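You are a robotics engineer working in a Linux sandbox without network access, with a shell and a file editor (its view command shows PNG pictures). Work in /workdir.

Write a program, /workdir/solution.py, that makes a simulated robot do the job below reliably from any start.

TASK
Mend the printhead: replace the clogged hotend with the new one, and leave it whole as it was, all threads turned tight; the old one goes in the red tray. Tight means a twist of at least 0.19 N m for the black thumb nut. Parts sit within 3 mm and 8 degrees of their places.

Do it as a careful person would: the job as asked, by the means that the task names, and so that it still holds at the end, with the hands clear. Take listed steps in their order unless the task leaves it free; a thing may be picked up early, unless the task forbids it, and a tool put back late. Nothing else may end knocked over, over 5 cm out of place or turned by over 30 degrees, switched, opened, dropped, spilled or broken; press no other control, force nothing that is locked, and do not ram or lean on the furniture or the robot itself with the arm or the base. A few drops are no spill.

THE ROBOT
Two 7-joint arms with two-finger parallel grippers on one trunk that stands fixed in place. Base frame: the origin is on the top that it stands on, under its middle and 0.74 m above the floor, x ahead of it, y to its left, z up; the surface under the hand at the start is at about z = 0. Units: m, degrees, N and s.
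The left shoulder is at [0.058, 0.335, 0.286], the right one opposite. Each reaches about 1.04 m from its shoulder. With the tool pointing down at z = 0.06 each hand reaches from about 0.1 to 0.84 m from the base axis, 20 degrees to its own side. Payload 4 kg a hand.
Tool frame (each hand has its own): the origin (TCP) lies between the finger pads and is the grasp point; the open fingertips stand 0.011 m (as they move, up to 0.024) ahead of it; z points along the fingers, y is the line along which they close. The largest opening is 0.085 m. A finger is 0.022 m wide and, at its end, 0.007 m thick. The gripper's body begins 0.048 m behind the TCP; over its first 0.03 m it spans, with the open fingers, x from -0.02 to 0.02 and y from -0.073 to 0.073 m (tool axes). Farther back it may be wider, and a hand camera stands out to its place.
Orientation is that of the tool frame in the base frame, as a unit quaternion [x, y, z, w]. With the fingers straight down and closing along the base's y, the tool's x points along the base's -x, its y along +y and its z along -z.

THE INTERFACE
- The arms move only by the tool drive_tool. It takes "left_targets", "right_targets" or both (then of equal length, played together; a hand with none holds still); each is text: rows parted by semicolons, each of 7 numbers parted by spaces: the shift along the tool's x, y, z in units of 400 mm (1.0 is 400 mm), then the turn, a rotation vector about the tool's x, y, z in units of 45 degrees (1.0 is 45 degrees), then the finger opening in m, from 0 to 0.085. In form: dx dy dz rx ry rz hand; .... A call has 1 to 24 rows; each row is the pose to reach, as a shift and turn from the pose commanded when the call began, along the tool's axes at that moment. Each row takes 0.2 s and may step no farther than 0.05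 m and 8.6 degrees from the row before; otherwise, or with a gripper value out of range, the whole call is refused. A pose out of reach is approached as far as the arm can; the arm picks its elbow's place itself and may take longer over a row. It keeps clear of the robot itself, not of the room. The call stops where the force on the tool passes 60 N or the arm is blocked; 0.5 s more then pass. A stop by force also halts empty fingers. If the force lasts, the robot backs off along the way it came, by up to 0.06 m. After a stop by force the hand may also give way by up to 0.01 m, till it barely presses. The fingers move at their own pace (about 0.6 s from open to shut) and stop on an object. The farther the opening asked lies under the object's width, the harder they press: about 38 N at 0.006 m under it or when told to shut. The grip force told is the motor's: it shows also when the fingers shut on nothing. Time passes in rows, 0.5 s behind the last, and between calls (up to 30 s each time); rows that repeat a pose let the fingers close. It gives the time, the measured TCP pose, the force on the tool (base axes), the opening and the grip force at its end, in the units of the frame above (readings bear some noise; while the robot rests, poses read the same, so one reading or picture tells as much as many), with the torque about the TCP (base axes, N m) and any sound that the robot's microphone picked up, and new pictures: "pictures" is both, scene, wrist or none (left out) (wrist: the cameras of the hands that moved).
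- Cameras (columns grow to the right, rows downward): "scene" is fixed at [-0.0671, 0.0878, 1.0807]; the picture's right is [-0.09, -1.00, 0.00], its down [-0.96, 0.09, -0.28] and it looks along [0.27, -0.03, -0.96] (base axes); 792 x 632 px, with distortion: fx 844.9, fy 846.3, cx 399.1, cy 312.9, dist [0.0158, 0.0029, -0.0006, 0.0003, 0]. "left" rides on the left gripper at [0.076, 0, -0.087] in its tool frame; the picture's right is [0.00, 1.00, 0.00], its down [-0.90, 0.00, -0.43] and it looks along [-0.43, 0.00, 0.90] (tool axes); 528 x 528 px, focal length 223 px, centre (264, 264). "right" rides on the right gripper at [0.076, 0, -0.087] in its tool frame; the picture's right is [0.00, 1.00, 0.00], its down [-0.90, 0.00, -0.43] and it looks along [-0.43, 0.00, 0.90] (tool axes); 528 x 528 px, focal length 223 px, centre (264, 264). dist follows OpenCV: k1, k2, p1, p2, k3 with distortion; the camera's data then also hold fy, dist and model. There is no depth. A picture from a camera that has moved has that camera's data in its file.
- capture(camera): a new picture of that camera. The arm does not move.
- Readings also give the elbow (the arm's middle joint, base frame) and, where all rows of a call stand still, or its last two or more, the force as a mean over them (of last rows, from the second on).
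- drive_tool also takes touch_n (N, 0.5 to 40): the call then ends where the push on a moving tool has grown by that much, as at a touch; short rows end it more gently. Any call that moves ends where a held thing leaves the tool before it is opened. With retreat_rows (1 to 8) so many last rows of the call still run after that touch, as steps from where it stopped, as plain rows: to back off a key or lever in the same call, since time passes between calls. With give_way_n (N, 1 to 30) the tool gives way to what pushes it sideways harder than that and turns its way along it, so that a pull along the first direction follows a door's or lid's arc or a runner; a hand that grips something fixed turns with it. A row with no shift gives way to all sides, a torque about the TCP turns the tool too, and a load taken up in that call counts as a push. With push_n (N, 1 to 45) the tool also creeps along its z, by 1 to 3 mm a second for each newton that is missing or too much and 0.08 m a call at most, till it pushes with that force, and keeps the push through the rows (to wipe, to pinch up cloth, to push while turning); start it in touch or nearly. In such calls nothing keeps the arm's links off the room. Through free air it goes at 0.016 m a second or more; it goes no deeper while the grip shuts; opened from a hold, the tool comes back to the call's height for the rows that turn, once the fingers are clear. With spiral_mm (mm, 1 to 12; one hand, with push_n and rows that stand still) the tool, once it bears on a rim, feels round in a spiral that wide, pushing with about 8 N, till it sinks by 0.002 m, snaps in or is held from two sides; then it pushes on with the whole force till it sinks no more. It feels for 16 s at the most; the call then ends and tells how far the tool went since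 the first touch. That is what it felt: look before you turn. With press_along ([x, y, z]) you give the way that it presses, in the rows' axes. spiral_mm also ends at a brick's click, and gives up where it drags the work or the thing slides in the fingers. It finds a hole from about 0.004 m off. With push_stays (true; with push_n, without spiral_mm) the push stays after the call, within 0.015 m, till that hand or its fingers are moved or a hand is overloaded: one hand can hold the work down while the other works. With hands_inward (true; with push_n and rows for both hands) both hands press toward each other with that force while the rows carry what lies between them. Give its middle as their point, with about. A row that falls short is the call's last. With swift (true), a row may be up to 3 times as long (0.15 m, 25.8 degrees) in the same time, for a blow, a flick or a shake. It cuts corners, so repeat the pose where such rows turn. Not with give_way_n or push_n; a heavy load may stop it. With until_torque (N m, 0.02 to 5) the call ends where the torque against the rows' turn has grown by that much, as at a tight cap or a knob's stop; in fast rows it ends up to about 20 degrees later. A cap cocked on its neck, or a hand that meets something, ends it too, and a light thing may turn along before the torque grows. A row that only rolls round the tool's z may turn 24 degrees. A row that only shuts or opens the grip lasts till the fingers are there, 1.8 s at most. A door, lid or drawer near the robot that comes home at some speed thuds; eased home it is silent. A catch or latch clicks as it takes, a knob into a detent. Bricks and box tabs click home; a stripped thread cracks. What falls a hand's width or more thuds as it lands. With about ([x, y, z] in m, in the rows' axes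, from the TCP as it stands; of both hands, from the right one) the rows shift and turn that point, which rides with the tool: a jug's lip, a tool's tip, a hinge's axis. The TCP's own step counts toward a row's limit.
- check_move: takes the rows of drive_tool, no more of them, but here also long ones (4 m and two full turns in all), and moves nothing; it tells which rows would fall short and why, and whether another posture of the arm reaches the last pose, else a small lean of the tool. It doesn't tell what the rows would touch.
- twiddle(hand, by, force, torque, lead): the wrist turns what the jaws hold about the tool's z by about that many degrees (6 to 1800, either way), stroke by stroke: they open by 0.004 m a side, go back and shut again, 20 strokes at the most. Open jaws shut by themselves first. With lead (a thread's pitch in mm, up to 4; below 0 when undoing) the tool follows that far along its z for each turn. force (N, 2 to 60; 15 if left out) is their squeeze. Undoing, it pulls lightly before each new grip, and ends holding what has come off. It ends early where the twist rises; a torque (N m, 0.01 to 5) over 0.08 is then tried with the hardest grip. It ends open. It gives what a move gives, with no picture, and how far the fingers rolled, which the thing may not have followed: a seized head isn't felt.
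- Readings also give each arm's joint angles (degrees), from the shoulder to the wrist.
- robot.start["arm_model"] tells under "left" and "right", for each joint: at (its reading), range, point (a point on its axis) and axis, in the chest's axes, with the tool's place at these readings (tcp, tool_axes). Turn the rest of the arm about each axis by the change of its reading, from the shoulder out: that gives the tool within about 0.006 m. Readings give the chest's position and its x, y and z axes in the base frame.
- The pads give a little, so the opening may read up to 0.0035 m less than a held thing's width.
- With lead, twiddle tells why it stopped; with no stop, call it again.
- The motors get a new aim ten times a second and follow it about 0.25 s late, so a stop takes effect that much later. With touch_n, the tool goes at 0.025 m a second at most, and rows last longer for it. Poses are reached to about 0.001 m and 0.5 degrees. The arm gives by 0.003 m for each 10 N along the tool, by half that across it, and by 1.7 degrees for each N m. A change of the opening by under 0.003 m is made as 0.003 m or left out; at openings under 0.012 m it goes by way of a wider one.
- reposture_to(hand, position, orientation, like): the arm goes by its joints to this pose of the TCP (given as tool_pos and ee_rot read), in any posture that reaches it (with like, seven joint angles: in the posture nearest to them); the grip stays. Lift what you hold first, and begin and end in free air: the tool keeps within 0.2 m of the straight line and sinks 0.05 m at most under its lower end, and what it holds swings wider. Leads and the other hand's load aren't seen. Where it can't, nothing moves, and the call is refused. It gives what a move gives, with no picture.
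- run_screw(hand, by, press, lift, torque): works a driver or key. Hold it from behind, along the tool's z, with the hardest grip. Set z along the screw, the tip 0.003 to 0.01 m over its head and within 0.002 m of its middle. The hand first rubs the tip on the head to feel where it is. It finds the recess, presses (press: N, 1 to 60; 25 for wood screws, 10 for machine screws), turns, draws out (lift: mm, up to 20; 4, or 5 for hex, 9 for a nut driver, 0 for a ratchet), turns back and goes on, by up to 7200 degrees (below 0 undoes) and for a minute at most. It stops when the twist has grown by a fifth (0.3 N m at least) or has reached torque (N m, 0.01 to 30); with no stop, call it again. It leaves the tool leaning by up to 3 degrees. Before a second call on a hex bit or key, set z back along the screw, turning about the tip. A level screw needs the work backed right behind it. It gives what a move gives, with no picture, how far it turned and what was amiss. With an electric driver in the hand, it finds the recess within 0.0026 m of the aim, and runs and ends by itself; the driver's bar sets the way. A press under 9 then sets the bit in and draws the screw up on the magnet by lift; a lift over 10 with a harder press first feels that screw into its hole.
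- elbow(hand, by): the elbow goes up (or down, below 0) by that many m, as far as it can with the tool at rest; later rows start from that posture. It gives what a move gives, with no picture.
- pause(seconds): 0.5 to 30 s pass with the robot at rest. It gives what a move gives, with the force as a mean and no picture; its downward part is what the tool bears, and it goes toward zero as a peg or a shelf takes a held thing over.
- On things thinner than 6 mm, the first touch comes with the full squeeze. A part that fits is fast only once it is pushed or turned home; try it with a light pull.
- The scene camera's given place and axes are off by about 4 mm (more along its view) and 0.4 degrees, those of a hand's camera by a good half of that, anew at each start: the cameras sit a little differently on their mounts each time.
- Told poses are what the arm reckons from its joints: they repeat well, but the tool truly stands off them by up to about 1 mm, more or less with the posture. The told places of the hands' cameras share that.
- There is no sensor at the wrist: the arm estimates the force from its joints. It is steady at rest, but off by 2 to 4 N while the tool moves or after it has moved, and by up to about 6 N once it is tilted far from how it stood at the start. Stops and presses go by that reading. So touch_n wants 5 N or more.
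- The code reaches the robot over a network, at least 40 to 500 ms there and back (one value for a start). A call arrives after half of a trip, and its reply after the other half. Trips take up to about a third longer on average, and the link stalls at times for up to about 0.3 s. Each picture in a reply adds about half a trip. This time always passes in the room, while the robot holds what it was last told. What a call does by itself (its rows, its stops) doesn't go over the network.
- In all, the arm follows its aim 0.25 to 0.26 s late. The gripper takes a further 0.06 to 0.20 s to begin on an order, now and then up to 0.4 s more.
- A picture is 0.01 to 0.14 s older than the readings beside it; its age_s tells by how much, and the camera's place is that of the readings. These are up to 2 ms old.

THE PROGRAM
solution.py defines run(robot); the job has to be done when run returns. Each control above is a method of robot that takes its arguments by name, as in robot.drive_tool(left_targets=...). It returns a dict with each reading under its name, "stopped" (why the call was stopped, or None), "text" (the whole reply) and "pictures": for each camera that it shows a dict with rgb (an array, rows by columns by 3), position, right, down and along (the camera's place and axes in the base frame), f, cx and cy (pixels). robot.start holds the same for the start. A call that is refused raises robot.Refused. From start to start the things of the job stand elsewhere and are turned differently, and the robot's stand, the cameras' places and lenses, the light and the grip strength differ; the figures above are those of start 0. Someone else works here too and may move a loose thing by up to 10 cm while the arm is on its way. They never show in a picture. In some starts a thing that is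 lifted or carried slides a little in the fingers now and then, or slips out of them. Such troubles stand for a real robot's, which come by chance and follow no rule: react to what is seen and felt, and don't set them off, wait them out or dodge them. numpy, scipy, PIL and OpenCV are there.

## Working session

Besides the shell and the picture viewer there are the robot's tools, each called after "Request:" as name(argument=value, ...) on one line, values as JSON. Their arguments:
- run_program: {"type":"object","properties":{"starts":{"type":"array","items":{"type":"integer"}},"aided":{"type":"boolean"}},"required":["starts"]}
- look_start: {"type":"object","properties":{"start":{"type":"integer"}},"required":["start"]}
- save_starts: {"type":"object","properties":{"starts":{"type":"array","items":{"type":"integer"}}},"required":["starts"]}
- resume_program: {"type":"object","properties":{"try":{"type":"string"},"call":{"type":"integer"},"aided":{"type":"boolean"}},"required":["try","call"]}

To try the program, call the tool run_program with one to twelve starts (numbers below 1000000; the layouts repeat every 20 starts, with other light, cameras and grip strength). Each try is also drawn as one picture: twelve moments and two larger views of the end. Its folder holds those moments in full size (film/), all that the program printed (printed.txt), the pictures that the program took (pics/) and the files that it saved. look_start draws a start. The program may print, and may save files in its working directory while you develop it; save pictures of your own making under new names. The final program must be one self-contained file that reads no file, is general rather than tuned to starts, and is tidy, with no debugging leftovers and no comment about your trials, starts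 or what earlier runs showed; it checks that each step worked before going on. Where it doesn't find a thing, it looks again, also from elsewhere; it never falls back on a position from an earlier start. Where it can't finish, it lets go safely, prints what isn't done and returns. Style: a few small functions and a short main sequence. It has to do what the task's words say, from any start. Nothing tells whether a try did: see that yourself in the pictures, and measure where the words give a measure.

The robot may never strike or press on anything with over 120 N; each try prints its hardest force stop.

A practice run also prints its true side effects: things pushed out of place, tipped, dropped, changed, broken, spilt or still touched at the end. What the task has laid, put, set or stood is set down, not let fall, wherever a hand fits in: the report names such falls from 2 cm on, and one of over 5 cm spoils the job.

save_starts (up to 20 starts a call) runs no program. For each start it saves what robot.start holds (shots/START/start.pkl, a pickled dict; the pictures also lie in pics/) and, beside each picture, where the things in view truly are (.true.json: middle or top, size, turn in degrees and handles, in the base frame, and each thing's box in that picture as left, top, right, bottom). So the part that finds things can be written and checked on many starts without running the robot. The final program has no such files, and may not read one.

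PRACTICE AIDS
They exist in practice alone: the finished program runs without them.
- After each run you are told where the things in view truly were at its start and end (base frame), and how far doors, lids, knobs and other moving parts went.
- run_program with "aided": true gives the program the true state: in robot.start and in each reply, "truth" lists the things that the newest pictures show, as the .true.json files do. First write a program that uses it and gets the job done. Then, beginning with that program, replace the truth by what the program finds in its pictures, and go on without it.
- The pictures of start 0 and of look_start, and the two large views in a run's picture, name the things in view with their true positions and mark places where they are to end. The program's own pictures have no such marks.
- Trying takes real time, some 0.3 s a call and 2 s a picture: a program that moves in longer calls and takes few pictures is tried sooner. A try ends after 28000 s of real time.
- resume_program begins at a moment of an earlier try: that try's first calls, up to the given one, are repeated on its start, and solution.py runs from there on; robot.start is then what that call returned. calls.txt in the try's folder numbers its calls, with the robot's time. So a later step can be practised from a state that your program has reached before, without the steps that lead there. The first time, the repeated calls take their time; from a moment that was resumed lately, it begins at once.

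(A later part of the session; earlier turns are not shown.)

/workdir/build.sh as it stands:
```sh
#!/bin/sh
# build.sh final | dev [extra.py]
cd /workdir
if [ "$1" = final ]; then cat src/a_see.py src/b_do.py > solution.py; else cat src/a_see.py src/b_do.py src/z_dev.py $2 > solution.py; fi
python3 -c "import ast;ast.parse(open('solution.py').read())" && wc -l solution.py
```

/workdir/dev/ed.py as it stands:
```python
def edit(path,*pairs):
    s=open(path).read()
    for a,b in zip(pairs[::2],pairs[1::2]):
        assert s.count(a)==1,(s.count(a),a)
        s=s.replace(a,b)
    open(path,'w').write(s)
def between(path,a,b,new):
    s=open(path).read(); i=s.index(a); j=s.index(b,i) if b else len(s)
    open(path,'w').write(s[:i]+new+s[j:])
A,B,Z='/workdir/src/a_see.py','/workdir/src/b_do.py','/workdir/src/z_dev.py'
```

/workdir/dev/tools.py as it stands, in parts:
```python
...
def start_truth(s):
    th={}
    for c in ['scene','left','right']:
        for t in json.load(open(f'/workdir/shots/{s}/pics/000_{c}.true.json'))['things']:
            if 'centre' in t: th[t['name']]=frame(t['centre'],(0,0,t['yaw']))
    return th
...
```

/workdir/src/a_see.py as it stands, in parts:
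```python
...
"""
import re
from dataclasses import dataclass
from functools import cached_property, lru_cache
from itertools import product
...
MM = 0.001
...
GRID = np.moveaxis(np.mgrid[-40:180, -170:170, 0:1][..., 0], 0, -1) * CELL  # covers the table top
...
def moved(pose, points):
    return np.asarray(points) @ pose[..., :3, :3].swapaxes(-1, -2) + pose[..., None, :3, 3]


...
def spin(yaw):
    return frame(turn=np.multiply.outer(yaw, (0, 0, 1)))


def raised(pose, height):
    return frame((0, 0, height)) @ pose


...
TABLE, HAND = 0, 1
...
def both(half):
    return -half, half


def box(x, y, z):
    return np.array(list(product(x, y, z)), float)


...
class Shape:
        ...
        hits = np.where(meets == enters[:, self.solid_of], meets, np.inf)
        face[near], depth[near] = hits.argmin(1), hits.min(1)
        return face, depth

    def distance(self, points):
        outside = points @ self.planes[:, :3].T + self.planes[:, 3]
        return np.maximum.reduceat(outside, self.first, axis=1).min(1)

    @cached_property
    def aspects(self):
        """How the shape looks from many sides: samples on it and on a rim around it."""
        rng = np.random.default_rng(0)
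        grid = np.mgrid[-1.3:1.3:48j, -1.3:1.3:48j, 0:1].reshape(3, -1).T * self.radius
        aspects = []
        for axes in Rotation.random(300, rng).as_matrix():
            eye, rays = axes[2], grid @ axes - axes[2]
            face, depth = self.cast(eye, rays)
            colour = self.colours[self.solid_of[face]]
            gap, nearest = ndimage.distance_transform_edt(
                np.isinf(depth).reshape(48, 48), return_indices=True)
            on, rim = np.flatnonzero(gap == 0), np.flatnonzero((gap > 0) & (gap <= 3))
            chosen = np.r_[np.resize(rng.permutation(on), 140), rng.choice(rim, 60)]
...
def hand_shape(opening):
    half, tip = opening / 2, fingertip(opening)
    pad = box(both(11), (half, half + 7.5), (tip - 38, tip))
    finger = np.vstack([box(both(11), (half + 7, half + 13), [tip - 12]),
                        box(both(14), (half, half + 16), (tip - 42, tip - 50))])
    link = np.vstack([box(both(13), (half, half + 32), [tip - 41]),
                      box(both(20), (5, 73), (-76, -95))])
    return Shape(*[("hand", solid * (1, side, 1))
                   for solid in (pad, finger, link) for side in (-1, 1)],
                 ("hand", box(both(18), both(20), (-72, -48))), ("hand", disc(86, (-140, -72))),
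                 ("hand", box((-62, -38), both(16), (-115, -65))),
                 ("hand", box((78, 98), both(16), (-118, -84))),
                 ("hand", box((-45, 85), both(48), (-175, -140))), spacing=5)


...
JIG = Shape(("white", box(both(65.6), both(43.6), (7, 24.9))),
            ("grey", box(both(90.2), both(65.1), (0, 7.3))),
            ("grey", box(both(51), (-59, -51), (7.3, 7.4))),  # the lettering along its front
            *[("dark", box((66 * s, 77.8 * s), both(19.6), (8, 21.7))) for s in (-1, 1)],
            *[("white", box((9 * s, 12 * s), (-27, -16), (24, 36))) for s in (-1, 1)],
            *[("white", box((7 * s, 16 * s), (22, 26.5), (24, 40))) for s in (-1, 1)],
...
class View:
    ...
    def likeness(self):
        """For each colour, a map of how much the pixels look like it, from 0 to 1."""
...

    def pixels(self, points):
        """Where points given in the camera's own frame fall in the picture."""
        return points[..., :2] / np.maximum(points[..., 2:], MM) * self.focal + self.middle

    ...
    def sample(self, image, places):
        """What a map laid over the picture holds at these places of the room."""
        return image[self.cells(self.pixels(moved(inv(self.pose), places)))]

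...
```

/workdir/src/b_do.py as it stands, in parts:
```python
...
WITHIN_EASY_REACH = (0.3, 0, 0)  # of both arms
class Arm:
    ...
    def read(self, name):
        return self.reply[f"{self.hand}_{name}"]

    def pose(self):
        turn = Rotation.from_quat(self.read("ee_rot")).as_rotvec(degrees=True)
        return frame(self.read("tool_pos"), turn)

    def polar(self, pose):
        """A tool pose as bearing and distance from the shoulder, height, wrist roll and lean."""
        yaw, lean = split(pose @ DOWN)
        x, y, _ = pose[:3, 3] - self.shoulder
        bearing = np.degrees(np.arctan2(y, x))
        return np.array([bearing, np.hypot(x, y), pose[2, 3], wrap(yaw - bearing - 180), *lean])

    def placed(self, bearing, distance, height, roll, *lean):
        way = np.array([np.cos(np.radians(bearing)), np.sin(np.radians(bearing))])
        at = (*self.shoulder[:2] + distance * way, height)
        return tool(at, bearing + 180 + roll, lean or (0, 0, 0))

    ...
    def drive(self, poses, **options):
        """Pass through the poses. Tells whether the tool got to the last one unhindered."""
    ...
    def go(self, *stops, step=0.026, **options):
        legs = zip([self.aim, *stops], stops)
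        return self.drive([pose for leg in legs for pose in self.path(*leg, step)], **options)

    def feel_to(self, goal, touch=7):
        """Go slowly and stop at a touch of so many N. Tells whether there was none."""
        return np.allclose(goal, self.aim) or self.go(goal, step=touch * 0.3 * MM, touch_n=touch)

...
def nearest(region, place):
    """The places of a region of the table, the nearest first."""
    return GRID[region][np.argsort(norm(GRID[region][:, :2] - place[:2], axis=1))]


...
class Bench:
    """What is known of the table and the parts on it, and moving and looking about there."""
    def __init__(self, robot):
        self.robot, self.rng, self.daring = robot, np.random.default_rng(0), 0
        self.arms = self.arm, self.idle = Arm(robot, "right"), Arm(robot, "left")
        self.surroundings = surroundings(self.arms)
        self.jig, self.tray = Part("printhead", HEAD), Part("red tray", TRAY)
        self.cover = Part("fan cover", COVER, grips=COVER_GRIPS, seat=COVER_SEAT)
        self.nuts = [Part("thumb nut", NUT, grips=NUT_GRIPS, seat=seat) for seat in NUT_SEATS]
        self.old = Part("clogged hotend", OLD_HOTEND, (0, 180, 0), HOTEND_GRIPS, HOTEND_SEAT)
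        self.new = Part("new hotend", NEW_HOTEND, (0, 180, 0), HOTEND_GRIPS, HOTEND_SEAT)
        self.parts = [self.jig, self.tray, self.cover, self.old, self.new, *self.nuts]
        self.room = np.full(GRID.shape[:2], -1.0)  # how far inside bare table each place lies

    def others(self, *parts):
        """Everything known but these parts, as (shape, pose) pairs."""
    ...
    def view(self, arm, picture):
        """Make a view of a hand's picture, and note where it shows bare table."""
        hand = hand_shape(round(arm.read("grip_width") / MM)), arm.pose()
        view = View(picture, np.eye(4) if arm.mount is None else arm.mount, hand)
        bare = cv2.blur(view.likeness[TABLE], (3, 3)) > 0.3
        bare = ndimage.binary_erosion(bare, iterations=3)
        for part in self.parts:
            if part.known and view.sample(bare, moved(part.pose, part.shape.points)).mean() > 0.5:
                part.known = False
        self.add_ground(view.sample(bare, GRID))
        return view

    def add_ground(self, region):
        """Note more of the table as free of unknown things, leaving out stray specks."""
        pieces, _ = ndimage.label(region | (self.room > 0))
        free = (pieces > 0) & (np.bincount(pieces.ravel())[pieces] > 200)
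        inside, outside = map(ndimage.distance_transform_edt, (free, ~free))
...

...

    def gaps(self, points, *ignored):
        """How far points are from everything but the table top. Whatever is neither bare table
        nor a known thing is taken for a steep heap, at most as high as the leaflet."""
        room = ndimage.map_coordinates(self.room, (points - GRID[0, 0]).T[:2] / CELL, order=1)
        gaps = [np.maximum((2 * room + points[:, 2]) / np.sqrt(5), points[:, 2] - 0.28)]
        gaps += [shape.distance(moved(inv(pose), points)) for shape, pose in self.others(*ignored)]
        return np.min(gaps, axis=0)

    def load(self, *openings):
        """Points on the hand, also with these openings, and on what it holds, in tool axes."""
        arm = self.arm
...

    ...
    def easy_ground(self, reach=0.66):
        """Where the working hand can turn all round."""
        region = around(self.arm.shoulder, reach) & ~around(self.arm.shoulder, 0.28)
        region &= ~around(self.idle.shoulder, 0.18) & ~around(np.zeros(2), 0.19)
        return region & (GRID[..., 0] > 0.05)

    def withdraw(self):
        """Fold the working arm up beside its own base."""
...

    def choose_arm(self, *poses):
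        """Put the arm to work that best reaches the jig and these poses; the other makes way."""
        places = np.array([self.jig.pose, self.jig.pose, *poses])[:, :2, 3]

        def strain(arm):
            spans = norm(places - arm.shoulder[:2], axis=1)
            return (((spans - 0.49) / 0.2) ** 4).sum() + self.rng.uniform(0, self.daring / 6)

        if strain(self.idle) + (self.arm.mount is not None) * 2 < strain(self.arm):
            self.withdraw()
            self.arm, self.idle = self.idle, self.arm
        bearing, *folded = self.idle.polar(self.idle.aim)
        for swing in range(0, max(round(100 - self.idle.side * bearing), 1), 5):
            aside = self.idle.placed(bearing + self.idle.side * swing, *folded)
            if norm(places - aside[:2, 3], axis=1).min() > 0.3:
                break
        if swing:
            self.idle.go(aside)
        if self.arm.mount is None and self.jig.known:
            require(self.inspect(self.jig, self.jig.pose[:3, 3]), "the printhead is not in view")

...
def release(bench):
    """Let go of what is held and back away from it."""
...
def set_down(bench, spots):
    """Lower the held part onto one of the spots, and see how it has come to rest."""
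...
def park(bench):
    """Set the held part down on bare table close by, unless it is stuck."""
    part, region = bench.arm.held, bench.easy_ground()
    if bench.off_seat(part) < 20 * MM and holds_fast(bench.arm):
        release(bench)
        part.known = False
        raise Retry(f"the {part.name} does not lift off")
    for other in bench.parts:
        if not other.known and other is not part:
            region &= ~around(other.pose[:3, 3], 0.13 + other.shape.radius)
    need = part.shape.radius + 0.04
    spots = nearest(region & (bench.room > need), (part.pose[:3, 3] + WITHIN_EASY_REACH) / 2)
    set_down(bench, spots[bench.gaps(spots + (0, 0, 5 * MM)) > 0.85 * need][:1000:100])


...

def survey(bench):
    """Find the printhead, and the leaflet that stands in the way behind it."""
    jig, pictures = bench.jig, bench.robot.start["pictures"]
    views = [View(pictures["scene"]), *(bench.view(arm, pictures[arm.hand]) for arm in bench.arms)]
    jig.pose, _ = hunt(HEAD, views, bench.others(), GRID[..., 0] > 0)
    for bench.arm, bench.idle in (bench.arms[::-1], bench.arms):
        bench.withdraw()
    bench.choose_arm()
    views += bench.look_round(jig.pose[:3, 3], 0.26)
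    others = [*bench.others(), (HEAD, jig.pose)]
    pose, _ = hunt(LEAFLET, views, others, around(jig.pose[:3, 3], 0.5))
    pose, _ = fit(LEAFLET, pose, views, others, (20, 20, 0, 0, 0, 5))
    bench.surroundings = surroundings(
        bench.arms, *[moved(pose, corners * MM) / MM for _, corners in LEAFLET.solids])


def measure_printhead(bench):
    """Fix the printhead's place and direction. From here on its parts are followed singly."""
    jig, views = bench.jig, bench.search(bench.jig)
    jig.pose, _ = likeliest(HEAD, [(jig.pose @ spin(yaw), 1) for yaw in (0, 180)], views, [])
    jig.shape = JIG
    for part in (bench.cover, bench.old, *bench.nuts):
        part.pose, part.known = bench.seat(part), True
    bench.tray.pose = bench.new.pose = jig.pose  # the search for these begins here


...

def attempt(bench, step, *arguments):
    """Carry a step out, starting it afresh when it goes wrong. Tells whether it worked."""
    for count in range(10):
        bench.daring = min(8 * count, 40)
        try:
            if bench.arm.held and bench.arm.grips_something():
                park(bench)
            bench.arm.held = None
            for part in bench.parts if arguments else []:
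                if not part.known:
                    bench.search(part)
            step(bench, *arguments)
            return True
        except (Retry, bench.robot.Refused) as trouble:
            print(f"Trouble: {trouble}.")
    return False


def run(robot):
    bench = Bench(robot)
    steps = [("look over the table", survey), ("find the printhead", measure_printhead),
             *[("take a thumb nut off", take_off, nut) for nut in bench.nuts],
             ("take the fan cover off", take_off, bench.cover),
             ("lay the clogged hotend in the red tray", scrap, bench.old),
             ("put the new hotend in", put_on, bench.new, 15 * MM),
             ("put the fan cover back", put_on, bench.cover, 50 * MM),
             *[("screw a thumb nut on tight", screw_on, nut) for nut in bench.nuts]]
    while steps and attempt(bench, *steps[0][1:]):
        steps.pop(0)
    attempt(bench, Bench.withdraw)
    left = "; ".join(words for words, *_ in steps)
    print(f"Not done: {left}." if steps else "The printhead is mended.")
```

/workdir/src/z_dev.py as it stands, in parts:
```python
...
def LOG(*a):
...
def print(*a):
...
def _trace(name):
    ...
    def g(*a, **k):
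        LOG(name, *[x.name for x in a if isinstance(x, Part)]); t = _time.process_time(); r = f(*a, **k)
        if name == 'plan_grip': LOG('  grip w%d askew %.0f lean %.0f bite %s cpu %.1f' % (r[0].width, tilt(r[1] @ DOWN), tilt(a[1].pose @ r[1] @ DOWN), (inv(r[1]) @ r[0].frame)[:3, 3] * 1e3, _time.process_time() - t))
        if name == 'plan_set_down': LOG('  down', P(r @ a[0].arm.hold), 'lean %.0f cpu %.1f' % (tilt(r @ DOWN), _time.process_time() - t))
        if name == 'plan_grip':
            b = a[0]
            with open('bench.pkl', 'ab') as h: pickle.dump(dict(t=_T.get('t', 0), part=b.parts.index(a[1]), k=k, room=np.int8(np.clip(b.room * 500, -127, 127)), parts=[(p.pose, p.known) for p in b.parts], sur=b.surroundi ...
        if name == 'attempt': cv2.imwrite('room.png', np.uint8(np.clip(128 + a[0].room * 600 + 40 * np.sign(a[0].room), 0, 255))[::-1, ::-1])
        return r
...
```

View /workdir/v/a.png

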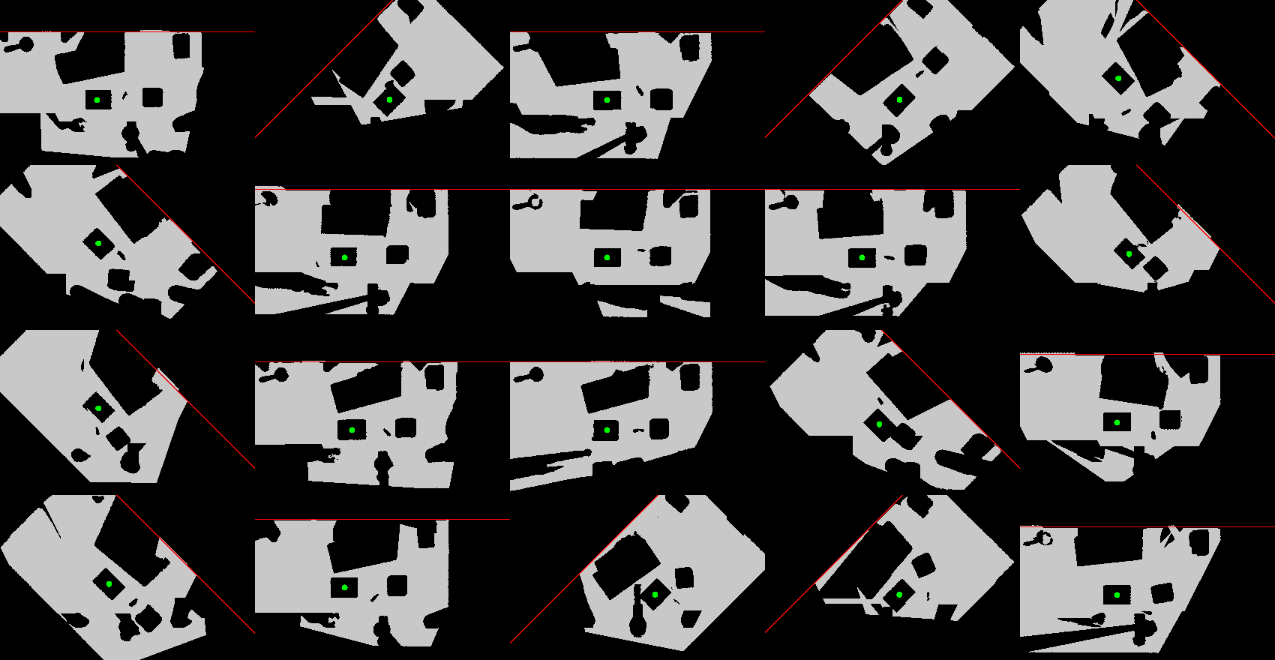

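```bash
cd /workdir && cat > dev/lj <<'E'
#!/bin/sh
awk -v a=$2 -v b=$3 '$1>=a && $1<=b' /workdir/runs/$1/log.txt | grep -E "${4:-.}" | grep -v -E '   alt| plan_|hunt| repo ' | sed -e 's/  */ /g' -e 's/[a-z]* hand out of reach, approached as far as the arm can//' -e 's/(1 is at the shoulder)//' -e 's/hardest press of base, trunk or arm so far: [0-9]* N//' -e 's/stops so far: [0-9]*, the hardest at [0-9]* N//' -e 's/ F \[[^]]*\]//' -e 's/[a-z]* hand would fall short//' -e 's/the arm would meet//' -e 's/  */ /g' | uniq -f1 | cut -c1-160
E
chmod +x dev/lj; dev/lj 014_start8 1560 1740 'measure|TOSS|PRINT|grip w|down|reach,|TOUCH' | head -30; grep -c chk runs/014_start8/log.txt; dev/lj 014_start8 1716 1729 | tail -9;  for s in 3 8; do dev/lj 014_start$s 700 1500 'measure COV|TOSS|PRINT|  down'; done
```

```text
1568.8 #568 elbo r 1 by=0.3 [124.7 144.4 82.9] w22.1 g39 j [ 48 46 -16 102 -38 46 36] : row 1 stops so far: 1
1570.2 PRACTICE TOSS
1612.4 measure NEW_HOTEND [581, 583, 585] (-25.3 218.1 12.0 y1 t90.5) m0.57 TRUE [-26. 219. 11.] y164 t86
1612.4 grip w64 askew 42 lean 48 bite [-0. 0. 12.8] cpu 0.1
1623.5 #589 elbo r 1 by=0.3 [ 15.4 206.5 338.9] w74.1 g0 j [ 58 31 -20 79 -39 74 -79] : row 1 stops so far: 1
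1626.5 #590 driv r 24 touch_n=15 [ 15.3 206.4 289.7] w74.1 g0 j [ 58 34 -20 84 -39 68 -74] : row 12 (row 12: the other arm; short by 0.004 m and 0.0 degrees) st
1626.5 PRINT Trouble: the hand met something.
1626.5 PRINT Trouble: the fingers cannot get at the new hotend.
1716.0 measure NEW_HOTEND [962, 964, 966] (-25.4 218.0 11.7 y-20 t91.3) m0.59 TRUE [-26. 219. 11.] y164 t86
1716.0 grip w64 askew 60 lean 29 bite [ 0. 0. 10.3] cpu 0.1
1725.1 #969 driv r 24 [ 46.1 190.4 322. ] w74.1 g0 j [ 102 33 9 60 7 92 -120] : row 14 (row 14: the other arm; short by 0.013 m and 2.0 degrees) stops so far: 1
1728.3 PRINT Trouble: the arm was held up on its way.
1728.3 grip w64 askew 72 lean 17 bite [-0. 0. 10.3] cpu 0.1
1732.0 #972 driv r 24 [ 3.9 208.7 279.2] w74.1 g0 j [ 105 38 6 59 7 89 -120] : row 14 (row 14: the other arm; short by 0.004 m and 1.0 degrees) stops so far: 1
1735.4 PRINT Trouble: the arm was held up on its way.
1735.4 grip w64 askew 72 lean 17 bite [-0. 0. 10.3] cpu 0.2
1739.6 #975 driv r 24 [ -2.6 210.5 248.1] w74.1 g0 j [ 106 39 6 62 8 85 -122] : row 16 (row 16: the other arm; short by 0.016 m and 0.0 degrees) stops so far: 1
519
1716.0 chk every row is in reach
1716.0 grip w64 askew 60 lean 29 bite [ 0. 0. 10.3] cpu 0.1
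1721.7 #968 driv r 1 [110.4 154.8 81.7] w74.1 g0 j [ 86 39 3 96 -3 45 -112] stops so far: 1
1725.1 #969 driv r 24 [ 46.1 190.4 322. ] w74.1 g0 j [ 102 33 9 60 7 92 -120] : row 14 (row 14: the other arm; short by 0.013 m and 2.0 degrees) stops so far: 1
1728.3 #970 driv r 13 [109. 155. 81.4] w74.1 g0 j [ 86 39 3 96 -3 46 -112] stops so far: 1
1728.3 PRINT Trouble: the arm was held up on its way.
1728.3 grasp new hotend printhead
1728.3 chk every row is in reach
1728.3 grip w64 askew 72 lean 17 bite [-0. 0. 10.3] cpu 0.1
 751.1 down (150.0 125.0 20.1 y0 t0.0) lean 0 cpu 0.0
 781.7 measure COVER [170, 172, 174] (149.2 124.4 19.6 y180 t0.0) m0.85 TRUE [150. 124. 20.] y0 t0
 807.4 PRACTICE TOSS
 849.9 measure COVER [204, 206, 208] (151.3 196.3 22.4 y177 t180.0) m0.72 TRUE [152. 196. 20.] y-3 t180
 893.3 down (175.0 150.0 50.5 y68 t81.7) lean 50 cpu 0.1
 931.2 measure COVER [235, 237, 239] (176.6 166.0 16.9 y80 t61.5) m0.77 TRUE [178. 165. 17.] y80 t63
 950.3 down (175.0 150.0 20.1 y90 t0.0) lean 36 cpu 0.0
 982.2 measure COVER [263, 265, 267] (175.1 150.0 19.8 y90 t0.0) m0.88 TRUE [176. 149. 20.] y90 t0
1010.2 PRACTICE TOSS
1052.8 measure COVER [297, 299, 301] (91.3 129.5 22.2 y-72 t180.0) m0.69 TRUE [ 92. 129. 20.] y108 t180
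1082.1 down (150.0 125.0 50.8 y67 t81.9) lean 50 cpu 0.1
1120.4 measure COVER [328, 330, 332] (142.9 107.1 17.0 y64 t61.8) m0.76 TRUE [144. 106. 17.] y63 t63
1147.4 down (150.0 125.0 20.1 y0 t0.0) lean 18 cpu 0.0
1180.7 measure COVER [359, 361, 363] (148.4 124.1 19.4 y179 t0.0) m0.83 TRUE [149. 124. 20.] y-1 t0
1204.2 PRACTICE TOSS
1243.8 measure COVER [391, 393, 395] (157.8 75.4 22.6 y-179 t180.0) m0.73 TRUE [158. 75. 20.] y1 t180
1259.6 PRINT Trouble: the fan cover is not where it should be.
1302.0 measure COVER [417, 419, 421] (157.7 75.2 22.5 y-179 t180.0) m0.74 TRUE [158. 75. 20.] y1 t180
1322.3 down (150.0 125.0 50.9 y-104 t75.9) lean 56 cpu 0.1
1359.0 measure COVER [447, 449, 451] (155.3 106.3 17.0 y83 t61.2) m0.75 TRUE [157. 106. 17.] y-97 t63
1376.8 down (155.0 130.0 20.1 y-150 t0.0) lean 18 cpu 0.0
1407.9 measure COVER [474, 476, 478] (155.4 127.7 19.7 y30 t0.0) m0.85 TRUE [156. 127. 20.] y-150 t0
1435.5 PRACTICE TOSS
1479.9 measure COVER [508, 510, 512] (113.4 180.0 17.2 y4 t62.8) m0.72 TRUE [114. 180. 17.] y-176 t63
 730.8 measure COVER [153, 155, 157] (125.9 145.6 20.0 y90 t0.0) m0.83 TRUE [125. 146. 20.] y-90 t0
 765.5 PRACTICE TOSS
 808.0 measure COVER [188, 190, 192] (464.6 -50.4 21.0 y-90 t90.3) m0.59 TRUE [465. -50. 20.] y-90 t90
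 829.9 PRINT Trouble: the arm was held up on its way.
 840.9 down (440.0 -45.0 21.5 y0 t34.0) lean 56 cpu 0.0
 879.7 measure COVER [226, 228, 230] (441.7 -25.8 20.6 y178 t91.1) m0.68 TRUE [441. -24. 20.] y-2 t90
 898.2 down (440.0 -45.0 23.5 y45 t27.9) lean 50 cpu 0.0
 930.0 measure COVER [254, 256, 258] (429.0 -35.0 20.8 y43 t91.5) m0.67 TRUE [428. -34. 20.] y42 t90
 951.9 down (440.0 -45.0 20.1 y0 t0.0) lean 42 cpu 0.0
 988.2 measure COVER [283, 285, 287] (441.4 -43.1 20.1 y0 t0.0) m0.79 TRUE [441. -42. 20.] y0 t0
1020.9 PRACTICE TOSS
1060.6 measure COVER [317, 319, 321] (445.4 -61.9 17.2 y-0 t63.1) m0.79 TRUE [445. -61. 17.] y0 t63
1079.6 down (440.0 -45.0 20.1 y-30 t0.0) lean 36 cpu 0.0
1089.9 PRINT Trouble: the fan cover left the fingers.
1135.6 measure COVER [354, 356, 358] (442.4 -40.1 20.1 y-33 t0.0) m0.82 TRUE [442. -39. 20.] y-33 t0
1162.1 PRACTICE TOSS
1201.4 measure COVER [388, 390, 392] (412.0 -168.1 23.2 y79 t180.0) m0.72 TRUE [ 411. -168. 20.] y-101 t180
1222.0 down (440.0 -80.0 49.1 y-76 t75.9) lean 56 cpu 0.0
1269.6 measure COVER [417, 419, 421] (442.1 -72.3 17.0 y127 t61.3) m0.70 TRUE [442. -71. 17.] y-53 t63
1290.0 down (440.0 -45.0 20.1 y-15 t0.0) lean 48 cpu 0.0
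1337.9 measure COVER [448, 450, 452] (441.0 -44.4 20.2 y165 t0.0) m0.82 TRUE [440. -44. 20.] y-15 t0
1370.0 PRACTICE TOSS
1411.2 measure COVER [483, 485, 487] (419.4 -132.9 23.3 y-6 t180.0) m0.69 TRUE [ 419. -132. 20.] y-6 t180
1432.2 down (290.8 -150.5 14.9 y135 t0.0) lean 0 cpu 0.0
1442.1 down (287.6 -152.4 14.9 y135 t0.0) lean 0 cpu 0.0
```

```bash
cd /workdir/dev && cat > e1.py <<'E'
from ed import *
edit(A,'''                 ("hand", box((-45, 85), both(48), (-175, -140))), spacing=5)''',
'''                 ("hand", box((-45, 85), both(48), (-175, -140))),
                 ("hand", box(both(45), both(45), (-370, -175))), spacing=5)''',
'''    def pixels(self, points):''','''    @cached_property
    def bare(self):
        """Where the picture shows bare table."""
        return ndimage.binary_erosion(cv2.blur(self.likeness[TABLE], (3, 3)) > 0.3, iterations=3)

    def pixels(self, points):''')
edit(B,'''        bare = cv2.blur(view.likeness[TABLE], (3, 3)) > 0.3
        bare = ndimage.binary_erosion(bare, iterations=3)
        for part in self.parts:
            if part.known and view.sample(bare, moved(part.pose, part.shape.points)).mean() > 0.5:
                part.known = False
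        self.add_ground(view.sample(bare, GRID))
''','''        for part in self.parts:
            if part.known:
                part.known = view.sample(view.bare, moved(part.pose, part.shape.points)).mean() < 0.5
        self.add_ground(view.sample(view.bare, GRID))
'''.replace('''                part.known = view.sample(view.bare, moved(part.pose, part.shape.points)).mean() < 0.5
''','''                gone = view.sample(view.bare, moved(part.pose, part.shape.points))
                part.known = gone.mean() < 0.5
'''),
'''  # how far inside bare table each place lies
''','''  # how far inside bare table each place lies
        self.wall = None  # its normal and its distance
''',
'''    def gaps(self, points, *ignored):''','''    def before_wall(self, points):
        normal, distance = self.wall
        return distance - points @ normal

    def gaps(self, points, *ignored):''',
'return np.min(gaps, axis=0)','return np.min([*gaps, self.before_wall(points)], axis=0)',
'return region & (GRID[..., 0] > 0.05)','return region & (GRID[..., 0] > 0.05) & (self.before_wall(GRID) > 0.13)',
'''        bearing, *folded = self.idle.polar(self.idle.aim)
        for swing in range(0, max(round(100 - self.idle.side * bearing), 1), 5):
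            aside = self.idle.placed(bearing + self.idle.side * swing, *folded)
            if norm(places - aside[:2, 3], axis=1).min() > 0.3:
                break
        if swing:
            self.idle.go(aside)
''','''        self.make_way(places)
''',
'''    def choose_arm(self''','''    def make_way(self, places):
        """Swing the idle arm outward till it is clear of the places, or as far as there is room."""
        idle, swing = self.idle, [self.idle.aim]
        bearing, *folded = idle.polar(idle.aim)
        while norm(places - swing[-1][:2, 3], axis=1).min() < 0.3 and idle.side * bearing < 100:
            bearing += 5 * idle.side
            if self.before_wall(idle.placed(bearing, *folded)[:3, 3]) < 0.11:
                break
            swing.append(idle.placed(bearing, *folded))
        idle.drive(swing[1:])

    def choose_arm(self''',
'''    need = part.shape.radius + 0.04
    spots = nearest(region & (bench.room > need), (part.pose[:3, 3] + WITHIN_EASY_REACH) / 2)
    set_down(bench, spots[bench.gaps(spots + (0, 0, 5 * MM)) > 0.85 * need][:1000:100])
''','''    spots = GRID[::2, ::2][region[::2, ::2]]
    cramped = (part.shape.radius + 0.03 - bench.gaps(spots + (0, 0, 5 * MM))).clip(0)
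    costs = norm(spots - (part.pose[:3, 3] + WITHIN_EASY_REACH) / 2, axis=1) + 10 * cramped
    set_down(bench, spots[np.argsort(costs)[:400:20]])
''',
'''    for bench.arm, bench.idle in (bench.arms[::-1], bench.arms):
''','''    bench.add_ground(views[0].sample(views[0].bare, GRID))
    bench.wall = far_edge(GRID[bench.room > 0], jig.pose)
    for bench.arm, bench.idle in (bench.arms[::-1], bench.arms):
''',
'''def survey(bench):
    """Find the printhead, and the leaflet that stands in the way behind it."""
''','''def far_edge(table, jig):
    """The table's edge behind the jig, as normal and distance, less what may jut from a wall."""
    away = jig[:3, 1] * np.sign(jig[:3, 1] @ jig[:3, 3])
    normals = spin(np.arange(-8, 9))[:, :3, :3] @ away
    normal = normals[((table - jig[:3, 3]) @ normals.T).max(0).argmin()]
    return normal, np.percentile(table @ normal, 99.8) - 0.06


def survey(bench):
    """Find the printhead, and the leaflet and the wall that stand in the way behind it."""
''',
'''def attempt(bench''','''def stand_down(bench):
    """Get the hand clear. What could not be put aside is first rested on whatever lies below."""
    if not attempt(bench, Bench.withdraw) and bench.arm.held:
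        with suppress(Retry, bench.robot.Refused):
            bench.arm.feel_to(raised(bench.arm.aim, -bench.arm.aim[2, 3]))
            release(bench)
            bench.withdraw()


def attempt(bench''','''    attempt(bench, Bench.withdraw)
    left''','''    stand_down(bench)
    left''')
edit(A,'import re\n','import re\nfrom contextlib import suppress\n')
E
python3 e1.py; cat > t3.py <<'E'
from tools import *
exec(open('/workdir/src/b_do.py').read())
class R: pass
for s in range(int(sys.argv[1]),20,2):
    r=R(); r.start=pickle.load(open(f'/workdir/shots/{s}/start.pkl','rb')); T=start_truth(s); J=T['fan cover']
    b=Bench(r)
    try: survey(b)
    except AttributeError as e: pass
    n,d=b.wall
    print(s,'dn %.0f'%np.degrees(np.arcsin(np.cross(J[:3,1],n)[2])),'from jig %.3f'%b.before_wall(J[:3,3]),'shoulder err',np.round([b.before_wall(a.shoulder)-(.455+(J[:3,3]-a.shoulder)@J[:3,1]) for a in b.arms],3),'start gap',np.round([b.before_wall(moved(a.aim,hand_shape(85).points)).min() for a in b.arms],3))
E
python3 t3.py 0 > /tmp/o1 & python3 t3.py 1 > /tmp/o2; wait; sort -n /tmp/o1 /tmp/o2
```

```text
0 dn -0 from jig 0.400 shoulder err [-0.06 -0.05] start gap [0.2  0.16]
1 dn 4 from jig 0.347 shoulder err [-0.1  -0.14] start gap [0.38 0.01]
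2 dn 0 from jig 0.390 shoulder err [-0.07 -0.07] start gap [0.18 0.17]
3 dn 1 from jig 0.387 shoulder err [-0.07 -0.07] start gap [0.41 0.13]
4 dn 1 from jig 0.387 shoulder err [-0.06 -0.07] start gap [0.18 0.51]
5 dn 1 from jig 0.386 shoulder err [-0.06 -0.07] start gap [0.2  0.45]
6 dn -1 from jig 0.401 shoulder err [-0.06 -0.05] start gap [0.24 0.18]
7 dn -1 from jig 0.392 shoulder err [-0.07 -0.06] start gap [0.23 0.15]
8 dn 0 from jig 0.389 shoulder err [-0.06 -0.07] start gap [0.23 0.18]
9 dn 1 from jig 0.401 shoulder err [-0.04 -0.05] start gap [0.09 0.39]
10 dn 12 from jig 0.363 shoulder err [ 0.03 -0.07] start gap [0.21 0.5 ]
11 dn 0 from jig 0.397 shoulder err [-0.05 -0.06] start gap [0.19 0.15]
12 dn 1 from jig 0.397 shoulder err [-0.05 -0.06] start gap [0.19 0.11]
13 dn -0 from jig 0.392 shoulder err [-0.07 -0.06] start gap [0.06 0.34]
14 dn -0 from jig 0.402 shoulder err [-0.06 -0.05] start gap [0.24 0.21]
15 dn 1 from jig 0.393 shoulder err [-0.05 -0.06] start gap [0.09 0.37]
16 dn 0 from jig 0.386 shoulder err [-0.07 -0.07] start gap [0.23 0.23]
17 dn 0 from jig 0.391 shoulder err [-0.06 -0.07] start gap [0.52 0.03]
18 dn -1 from jig 0.393 shoulder err [-0.06 -0.06] start gap [0.46 0.09]
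19 dn -0 from jig 0.395 shoulder err [-0.06 -0.06] start gap [0.19 0.21]
```

```bash
cd /workdir/dev && cat > e1.py <<'E'
from ed import *
between(B,'def far_edge(','def survey(','')
edit(B,'''    def before_wall(self, points):''','''    def find_wall(self):
        """Take the table's edge behind the jig for a wall, with room for what may jut from it."""
        table, (across, middle) = GRID[self.room > 0], self.jig.pose[:3, [1, 3]].T
        normals = spin(np.arange(-8, 9))[:, :3, :3] @ across * np.sign(across @ middle)
        normal = normals[((table - middle) @ normals.T).max(0).argmin()]
        self.wall = normal, np.percentile(table @ normal, 99.8) - 0.06

    def before_wall(self, points):''',
'    bench.wall = far_edge(GRID[bench.room > 0], jig.pose)\n','    bench.find_wall()\n',
'''    jig.shape = JIG
''','''    jig.shape = JIG
    bench.find_wall()
''')
edit(Z,"        if name == 'attempt': cv2","        if name == 'attempt': LOG('  wall', a[0].wall[0] * 100, round(a[0].wall[1], 3))\n        if name == 'attempt': cv2")
E
python3 e1.py; cd ..; ./build.sh dev
```

```text
1250 solution.py
```

Request:
run_program(starts=[38,37,30,25,32,34], aided=true)

```text
start 38: the program ran to its end; ended at 1688 s after 451 calls; force stops 0; side effects: none; picture: runs/015_start38/film.png
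truly, at the start (base frame, m): new hotend middle [0.227, -0.239, 0.011], turned -80.0 degrees; fan cover middle [0.233, -0.05, 0.046], turned -45.0 degrees; black thumb nut middle [0.197, -0.013, 0.069], turned -45.0 degrees; black thumb nut middle [0.27, -0.086, 0.069], turned -45.0 degrees; clogged hotend middle [0.233, -0.05, 0.037], turned -45.0 degrees; head scrap top [0.427, -0.211, 0.004], turned -155.0 degrees; leaflet middle [0.44, 0.071, 0.133], turned -40.0 degrees; red tray middle [0.427, -0.211, 0.014], turned -155.0 degrees
truly, at the end (base frame, m): new hotend middle [0.233, -0.05, 0.037], turned -45.0 degrees; fan cover middle [0.233, -0.049, 0.046], turned -45.0 degrees; black thumb nut middle [0.197, -0.013, 0.069], turned -48.0 degrees; black thumb nut middle [0.27, -0.086, 0.069], turned -51.0 degrees; clogged hotend middle [0.425, -0.209, 0.015], turned 0.0 degrees; head scrap top [0.427, -0.211, 0.004], turned -155.0 degrees; leaflet middle [0.44, 0.071, 0.133], turned -40.0 degrees
885 Trouble: the fan cover is not where it should be.
946 Trouble: the arm was held up on its way.
1300 Trouble: the thumb nut sits badly.
1323 Trouble: the thumb nut does not lift off.
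1688 The printhead is mended.

start 37: the program ran to its end; ended at 1611 s after 417 calls; force stops 0; side effects: none; picture: runs/015_start37/film.png
truly, at the start (base frame, m): new hotend middle [0.181, -0.263, 0.011], turned 136.0 degrees; fan cover middle [0.233, -0.12, 0.046], turned -45.0 degrees; black thumb nut middle [0.197, -0.083, 0.069], turned -45.0 degrees; black thumb nut middle [0.27, -0.157, 0.069], turned -45.0 degrees; clogged hotend middle [0.233, -0.121, 0.037], turned -45.0 degrees; head scrap top [0.34, -0.31, 0.004], turned -84.0 degrees; leaflet middle [0.397, 0.07, 0.133], turned -54.0 degrees; red tray middle [0.34, -0.31, 0.014], turned -84.0 degrees
truly, at the end (base frame, m): new hotend middle [0.233, -0.12, 0.037], turned -45.0 degrees; fan cover middle [0.233, -0.12, 0.046], turned -45.0 degrees; black thumb nut middle [0.197, -0.083, 0.069], turned 113.0 degrees; black thumb nut middle [0.27, -0.157, 0.069], turned -32.0 degrees; clogged hotend middle [0.343, -0.309, 0.015], turned 16.0 degrees; head scrap top [0.34, -0.311, 0.004], turned -84.0 degrees; leaflet middle [0.397, 0.07, 0.133], turned -54.0 degrees
947 Trouble: the thumb nut left the fingers.
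1611 The printhead is mended.

start 30: the program ran to its end; ended at 1507 s after 350 calls; force stops 0; side effects: none; picture: runs/015_start30/film.png
truly, at the start (base frame, m): new hotend middle [0.219, 0.205, 0.011], turned -81.0 degrees; fan cover middle [0.375, 0.191, 0.046], turned -135.0 degrees; black thumb nut middle [0.411, 0.228, 0.069], turned -135.0 degrees; black thumb nut middle [0.338, 0.154, 0.069], turned -135.0 degrees; clogged hotend middle [0.374, 0.192, 0.037], turned -135.0 degrees; head scrap top [0.171, 0.067, 0.004], turned -51.0 degrees; leaflet middle [0.542, 0.054, 0.133], turned -142.0 degrees; red tray middle [0.171, 0.067, 0.014], turned -51.0 degrees
truly, at the end (base frame, m): new hotend middle [0.374, 0.192, 0.037], turned -135.0 degrees; fan cover middle [0.375, 0.191, 0.046], turned -135.0 degrees; black thumb nut middle [0.411, 0.228, 0.069], turned -126.0 degrees; black thumb nut middle [0.338, 0.154, 0.069], turned -114.0 degrees; clogged hotend middle [0.171, 0.067, 0.015], turned 165.0 degrees; head scrap top [0.171, 0.067, 0.004], turned -51.0 degrees
1507 The printhead is mended.

start 25: the program ran to its end; ended at 1467 s after 349 calls; force stops 0; side effects: none; picture: runs/015_start25/film.png
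truly, at the start (base frame, m): new hotend middle [0.295, 0.04, 0.011], turned 127.0 degrees; fan cover middle [0.375, 0.191, 0.046], turned -135.0 degrees; black thumb nut middle [0.411, 0.228, 0.069], turned -135.0 degrees; black thumb nut middle [0.338, 0.154, 0.069], turned -135.0 degrees; clogged hotend middle [0.374, 0.192, 0.037], turned -135.0 degrees; head scrap top [0.148, 0.062, 0.004], turned -94.0 degrees; leaflet middle [0.602, 0.011, 0.133], turned -142.0 degrees; red tray middle [0.148, 0.062, 0.014], turned -94.0 degrees
truly, at the end (base frame, m): new hotend middle [0.373, 0.192, 0.037], turned -135.0 degrees; fan cover middle [0.375, 0.191, 0.046], turned -135.0 degrees; black thumb nut middle [0.411, 0.228, 0.069], turned -116.0 degrees; black thumb nut middle [0.338, 0.154, 0.069], turned -158.0 degrees; clogged hotend middle [0.148, 0.06, 0.015], turned 165.0 degrees; head scrap top [0.148, 0.062, 0.004], turned -94.0 degrees
933 Trouble: the thumb nut is not where it should be.
1467 The printhead is mended.

start 32: the program ran to its end; ended at 1462 s after 337 calls; force stops 0; side effects: none; picture: runs/015_start32/film.png
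truly, at the start (base frame, m): new hotend middle [0.228, -0.008, 0.011], turned -177.0 degrees; fan cover middle [0.23, 0.2, 0.046], turned -90.0 degrees; black thumb nut middle [0.23, 0.252, 0.069], turned -90.0 degrees; black thumb nut middle [0.23, 0.148, 0.069], turned -90.0 degrees; clogged hotend middle [0.229, 0.2, 0.037], turned -90.0 degrees; head scrap top [0.24, -0.15, 0.004], turned -90.0 degrees; magnifying glass middle [0.58, 0.72, 0.009], turned -75.0 degrees; leaflet middle [0.484, 0.144, 0.133], turned -75.0 degrees; red tray middle [0.24, -0.15, 0.014], turned -90.0 degrees
truly, at the end (base frame, m): new hotend middle [0.228, 0.2, 0.037], turned -90.0 degrees; fan cover middle [0.23, 0.2, 0.046], turned -90.0 degrees; black thumb nut middle [0.23, 0.252, 0.069], turned 0.0 degrees; black thumb nut middle [0.23, 0.148, 0.069], turned -104.0 degrees; clogged hotend middle [0.239, -0.148, 0.015], turned 151.0 degrees; head scrap top [0.24, -0.15, 0.004], turned -90.0 degrees; red tray middle [0.24, -0.15, 0.014], turned -90.0 degrees
1462 The printhead is mended.

start 34: the program ran to its end; ended at 1431 s after 327 calls; force stops 0; side effects: none; picture: runs/015_start34/film.png
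truly, at the start (base frame, m): new hotend middle [0.189, -0.043, 0.011], turned -85.0 degrees; fan cover middle [0.28, 0.2, 0.046], turned -90.0 degrees; black thumb nut middle [0.28, 0.252, 0.069], turned -90.0 degrees; black thumb nut middle [0.28, 0.148, 0.069], turned -90.0 degrees; clogged hotend middle [0.279, 0.2, 0.037], turned -90.0 degrees; head scrap top [0.29, -0.15, 0.004], turned -90.0 degrees; leaflet middle [0.5, 0.094, 0.133], turned -99.0 degrees; red tray middle [0.29, -0.15, 0.014], turned -90.0 degrees
truly, at the end (base frame, m): new hotend middle [0.279, 0.2, 0.037], turned -90.0 degrees; fan cover middle [0.28, 0.2, 0.046], turned -90.0 degrees; black thumb nut middle [0.28, 0.252, 0.069], turned 5.0 degrees; black thumb nut middle [0.28, 0.148, 0.069], turned -173.0 degrees; clogged hotend middle [0.288, -0.15, 0.015], turned 135.0 degrees; head scrap top [0.29, -0.15, 0.004], turned -90.0 degrees; red tray middle [0.29, -0.15, 0.014], turned -90.0 degrees
1431 The printhead is mended.
```

```bash
cd /workdir && dev/lj 015_start38 868 947 'fit COV|measure|PRINT|grip w|reach,|row ' | head -16; echo; dev/lj 015_start38 1299 1400 'NUT|PRINT|grip w|twid' | head -14; echo; dev/lj 015_start25 915 990 'NUT|PRINT|grip w' | head; dev/lj 015_start25 400 700 'measure NUT'
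```

```text
 874.6 measure NEW_HOTEND [219, 221, 223] (231.6 -49.5 37.0 y-45 t0.0) m0.68 TRUE [233. -50. 37.] y-45 t0
 874.6 chk every row is in reach
 874.6 grip w40 askew 0 lean 0 bite [ 0. -0. 15.1] cpu 0.2
 885.4 fit COVER [228] (189.6 -180.5 20.0 y-15 t0.0) -> (186.9 -182.3 20.1 y-8 t0.0) m0.17 TRUE [ 188. -190. 17.] y-6 t63
 885.4 PRINT Trouble: the fan cover is not where it should be.
 931.4 measure COVER [242, 244, 246] (186.7 -188.8 17.1 y174 t63.0) m0.71 TRUE [ 188. -190. 17.] y-6 t63
 931.4 chk every row is in reach
 931.4 grip w40 askew 36 lean 27 bite [-5. -0. 18.1] cpu 0.2
 944.5 #249 driv l 24 [ 183.5 -226.4 242.3] w50.5 g0 j [ 80 61 -2 22 8 118 -10] : row 24 (row 24: joint 6 at its end ; short by 0.021 m and 1.0 degrees)
 945.5 #250 driv l 24 [ 183.6 -225.6 247. ] w50.5 g0 j [ 82 60 8 23 0 117 -7] : row 1 (row 1: joint 6 at its end ; short by 0.018 m and 1.0 degrees)
 945.5 PRINT Trouble: the arm was held up on its way.
 945.5 chk every row is in reach
 945.5 grip w40 askew 42 lean 21 bite [-5. 0. 18.1] cpu 0.1

1300.3 measure NUT [346, 348, 350] (195.4 -12.9 73.1 y118 t180.0) m0.79 TRUE [197. -13. 69.] y-44 t0
1300.3 PRINT Trouble: the thumb nut sits badly.
1300.3 grip w25 askew 132 lean 48 bite [ 0. 0. 16.5] cpu 0.2
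1309.7 fit NUT [355] (195.4 -12.9 73.1 y118 t180.0) -> (194.7 -13.1 72.8 y117 t180.0) m0.76 TRUE [197. -13. 69.] y-44 t0
1309.7 grip w25 askew 132 lean 48 bite [ 0. 0. 16.5] cpu 0.2
1312.9 fit NUT [360] (194.7 -13.1 72.8 y117 t180.0) -> (195.1 -13.0 72.4 y117 t180.0) m0.77 TRUE [197. -13. 69.] y-44 t0
1322.7 PRINT Trouble: the thumb nut does not lift off.
1364.3 measure NUT [379, 381, 383] (195.4 -12.7 69.2 y-76 t0.0) m0.87 TRUE [197. -13. 69.] y-44 t0
1364.3 grip w25 askew 0 lean 0 bite [ 0. 0. 16.5] cpu 0.1
1376.0 fit NUT [389] (195.4 -12.7 69.2 y104 t0.0) -> (195.4 -12.5 69.1 y106 t0.0) m0.88 TRUE [197. -13. 69.] y-44 t0
1376.0 grip w25 askew 0 lean 0 bite [ 0. 0. 16.5] cpu 0.1
1379.0 fit NUT [393] (195.4 -12.5 69.1 y106 t0.0) -> (195.1 -12.7 69.0 y106 t0.0) m0.86 TRUE [197. -13. 69.] y-44 t0
1397.8 #398 twid l 1 by=1800 [196.3 -12.7 86.4] w36.1 g0 j [ 49 31 -26 118 23 36 2] fingers rolled: 2.0 strokes: 2 stopped: the twist at the wrist rose to the t

 916.5 grip w25 askew 0 lean 0 bite [ 0. 0. 16.5] cpu 0.1
 930.1 fit NUT [253] (401.4 60.4 7.6 y-75 t0.0) -> (395.3 58.5 7.4 y-74 t0.0) m0.93 TRUE [385. 57. 7.] y-180 t0
 930.1 grip w25 askew 0 lean 0 bite [ 0. 0. 16.5] cpu 0.1
 933.4 fit NUT [257] (395.3 58.5 7.4 y-74 t0.0) -> (395.0 58.7 7.4 y-74 t0.0) m0.00 TRUE [314. 36. 7.] y179 t0
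 933.4 PRINT Trouble: the thumb nut is not where it should be.
 975.5 measure NUT [270, 272, 274] (314.1 34.8 7.6 y-73 t0.0) m0.92 TRUE [314. 36. 7.] y179 t0
 975.5 grip w25 askew 0 lean 0 bite [ 0. 0. 16.5] cpu 0.1
 984.4 fit NUT [279] (314.1 34.8 7.6 y-73 t0.0) -> (314.2 34.7 7.4 y-74 t0.0) m0.93 TRUE [314. 36. 7.] y179 t0
 984.4 grip w25 askew 0 lean 0 bite [ 0. 0. 16.5] cpu 0.1
 987.5 fit NUT [283] (314.2 34.7 7.4 y-74 t0.0) -> (314.3 34.6 7.3 y-77 t0.0) m0.92 TRUE [314. 36. 7.] y179 t0
 432.3 measure NUT [89, 91, 93] (401.4 60.4 7.6 y105 t0.0) m0.91 TRUE [401. 62. 7.] y-180 t0
 685.1 measure NUT [121, 123, 125] (270.8 87.7 7.1 y121 t0.0) m0.92 TRUE [270. 89. 7.] y-180 t0
```

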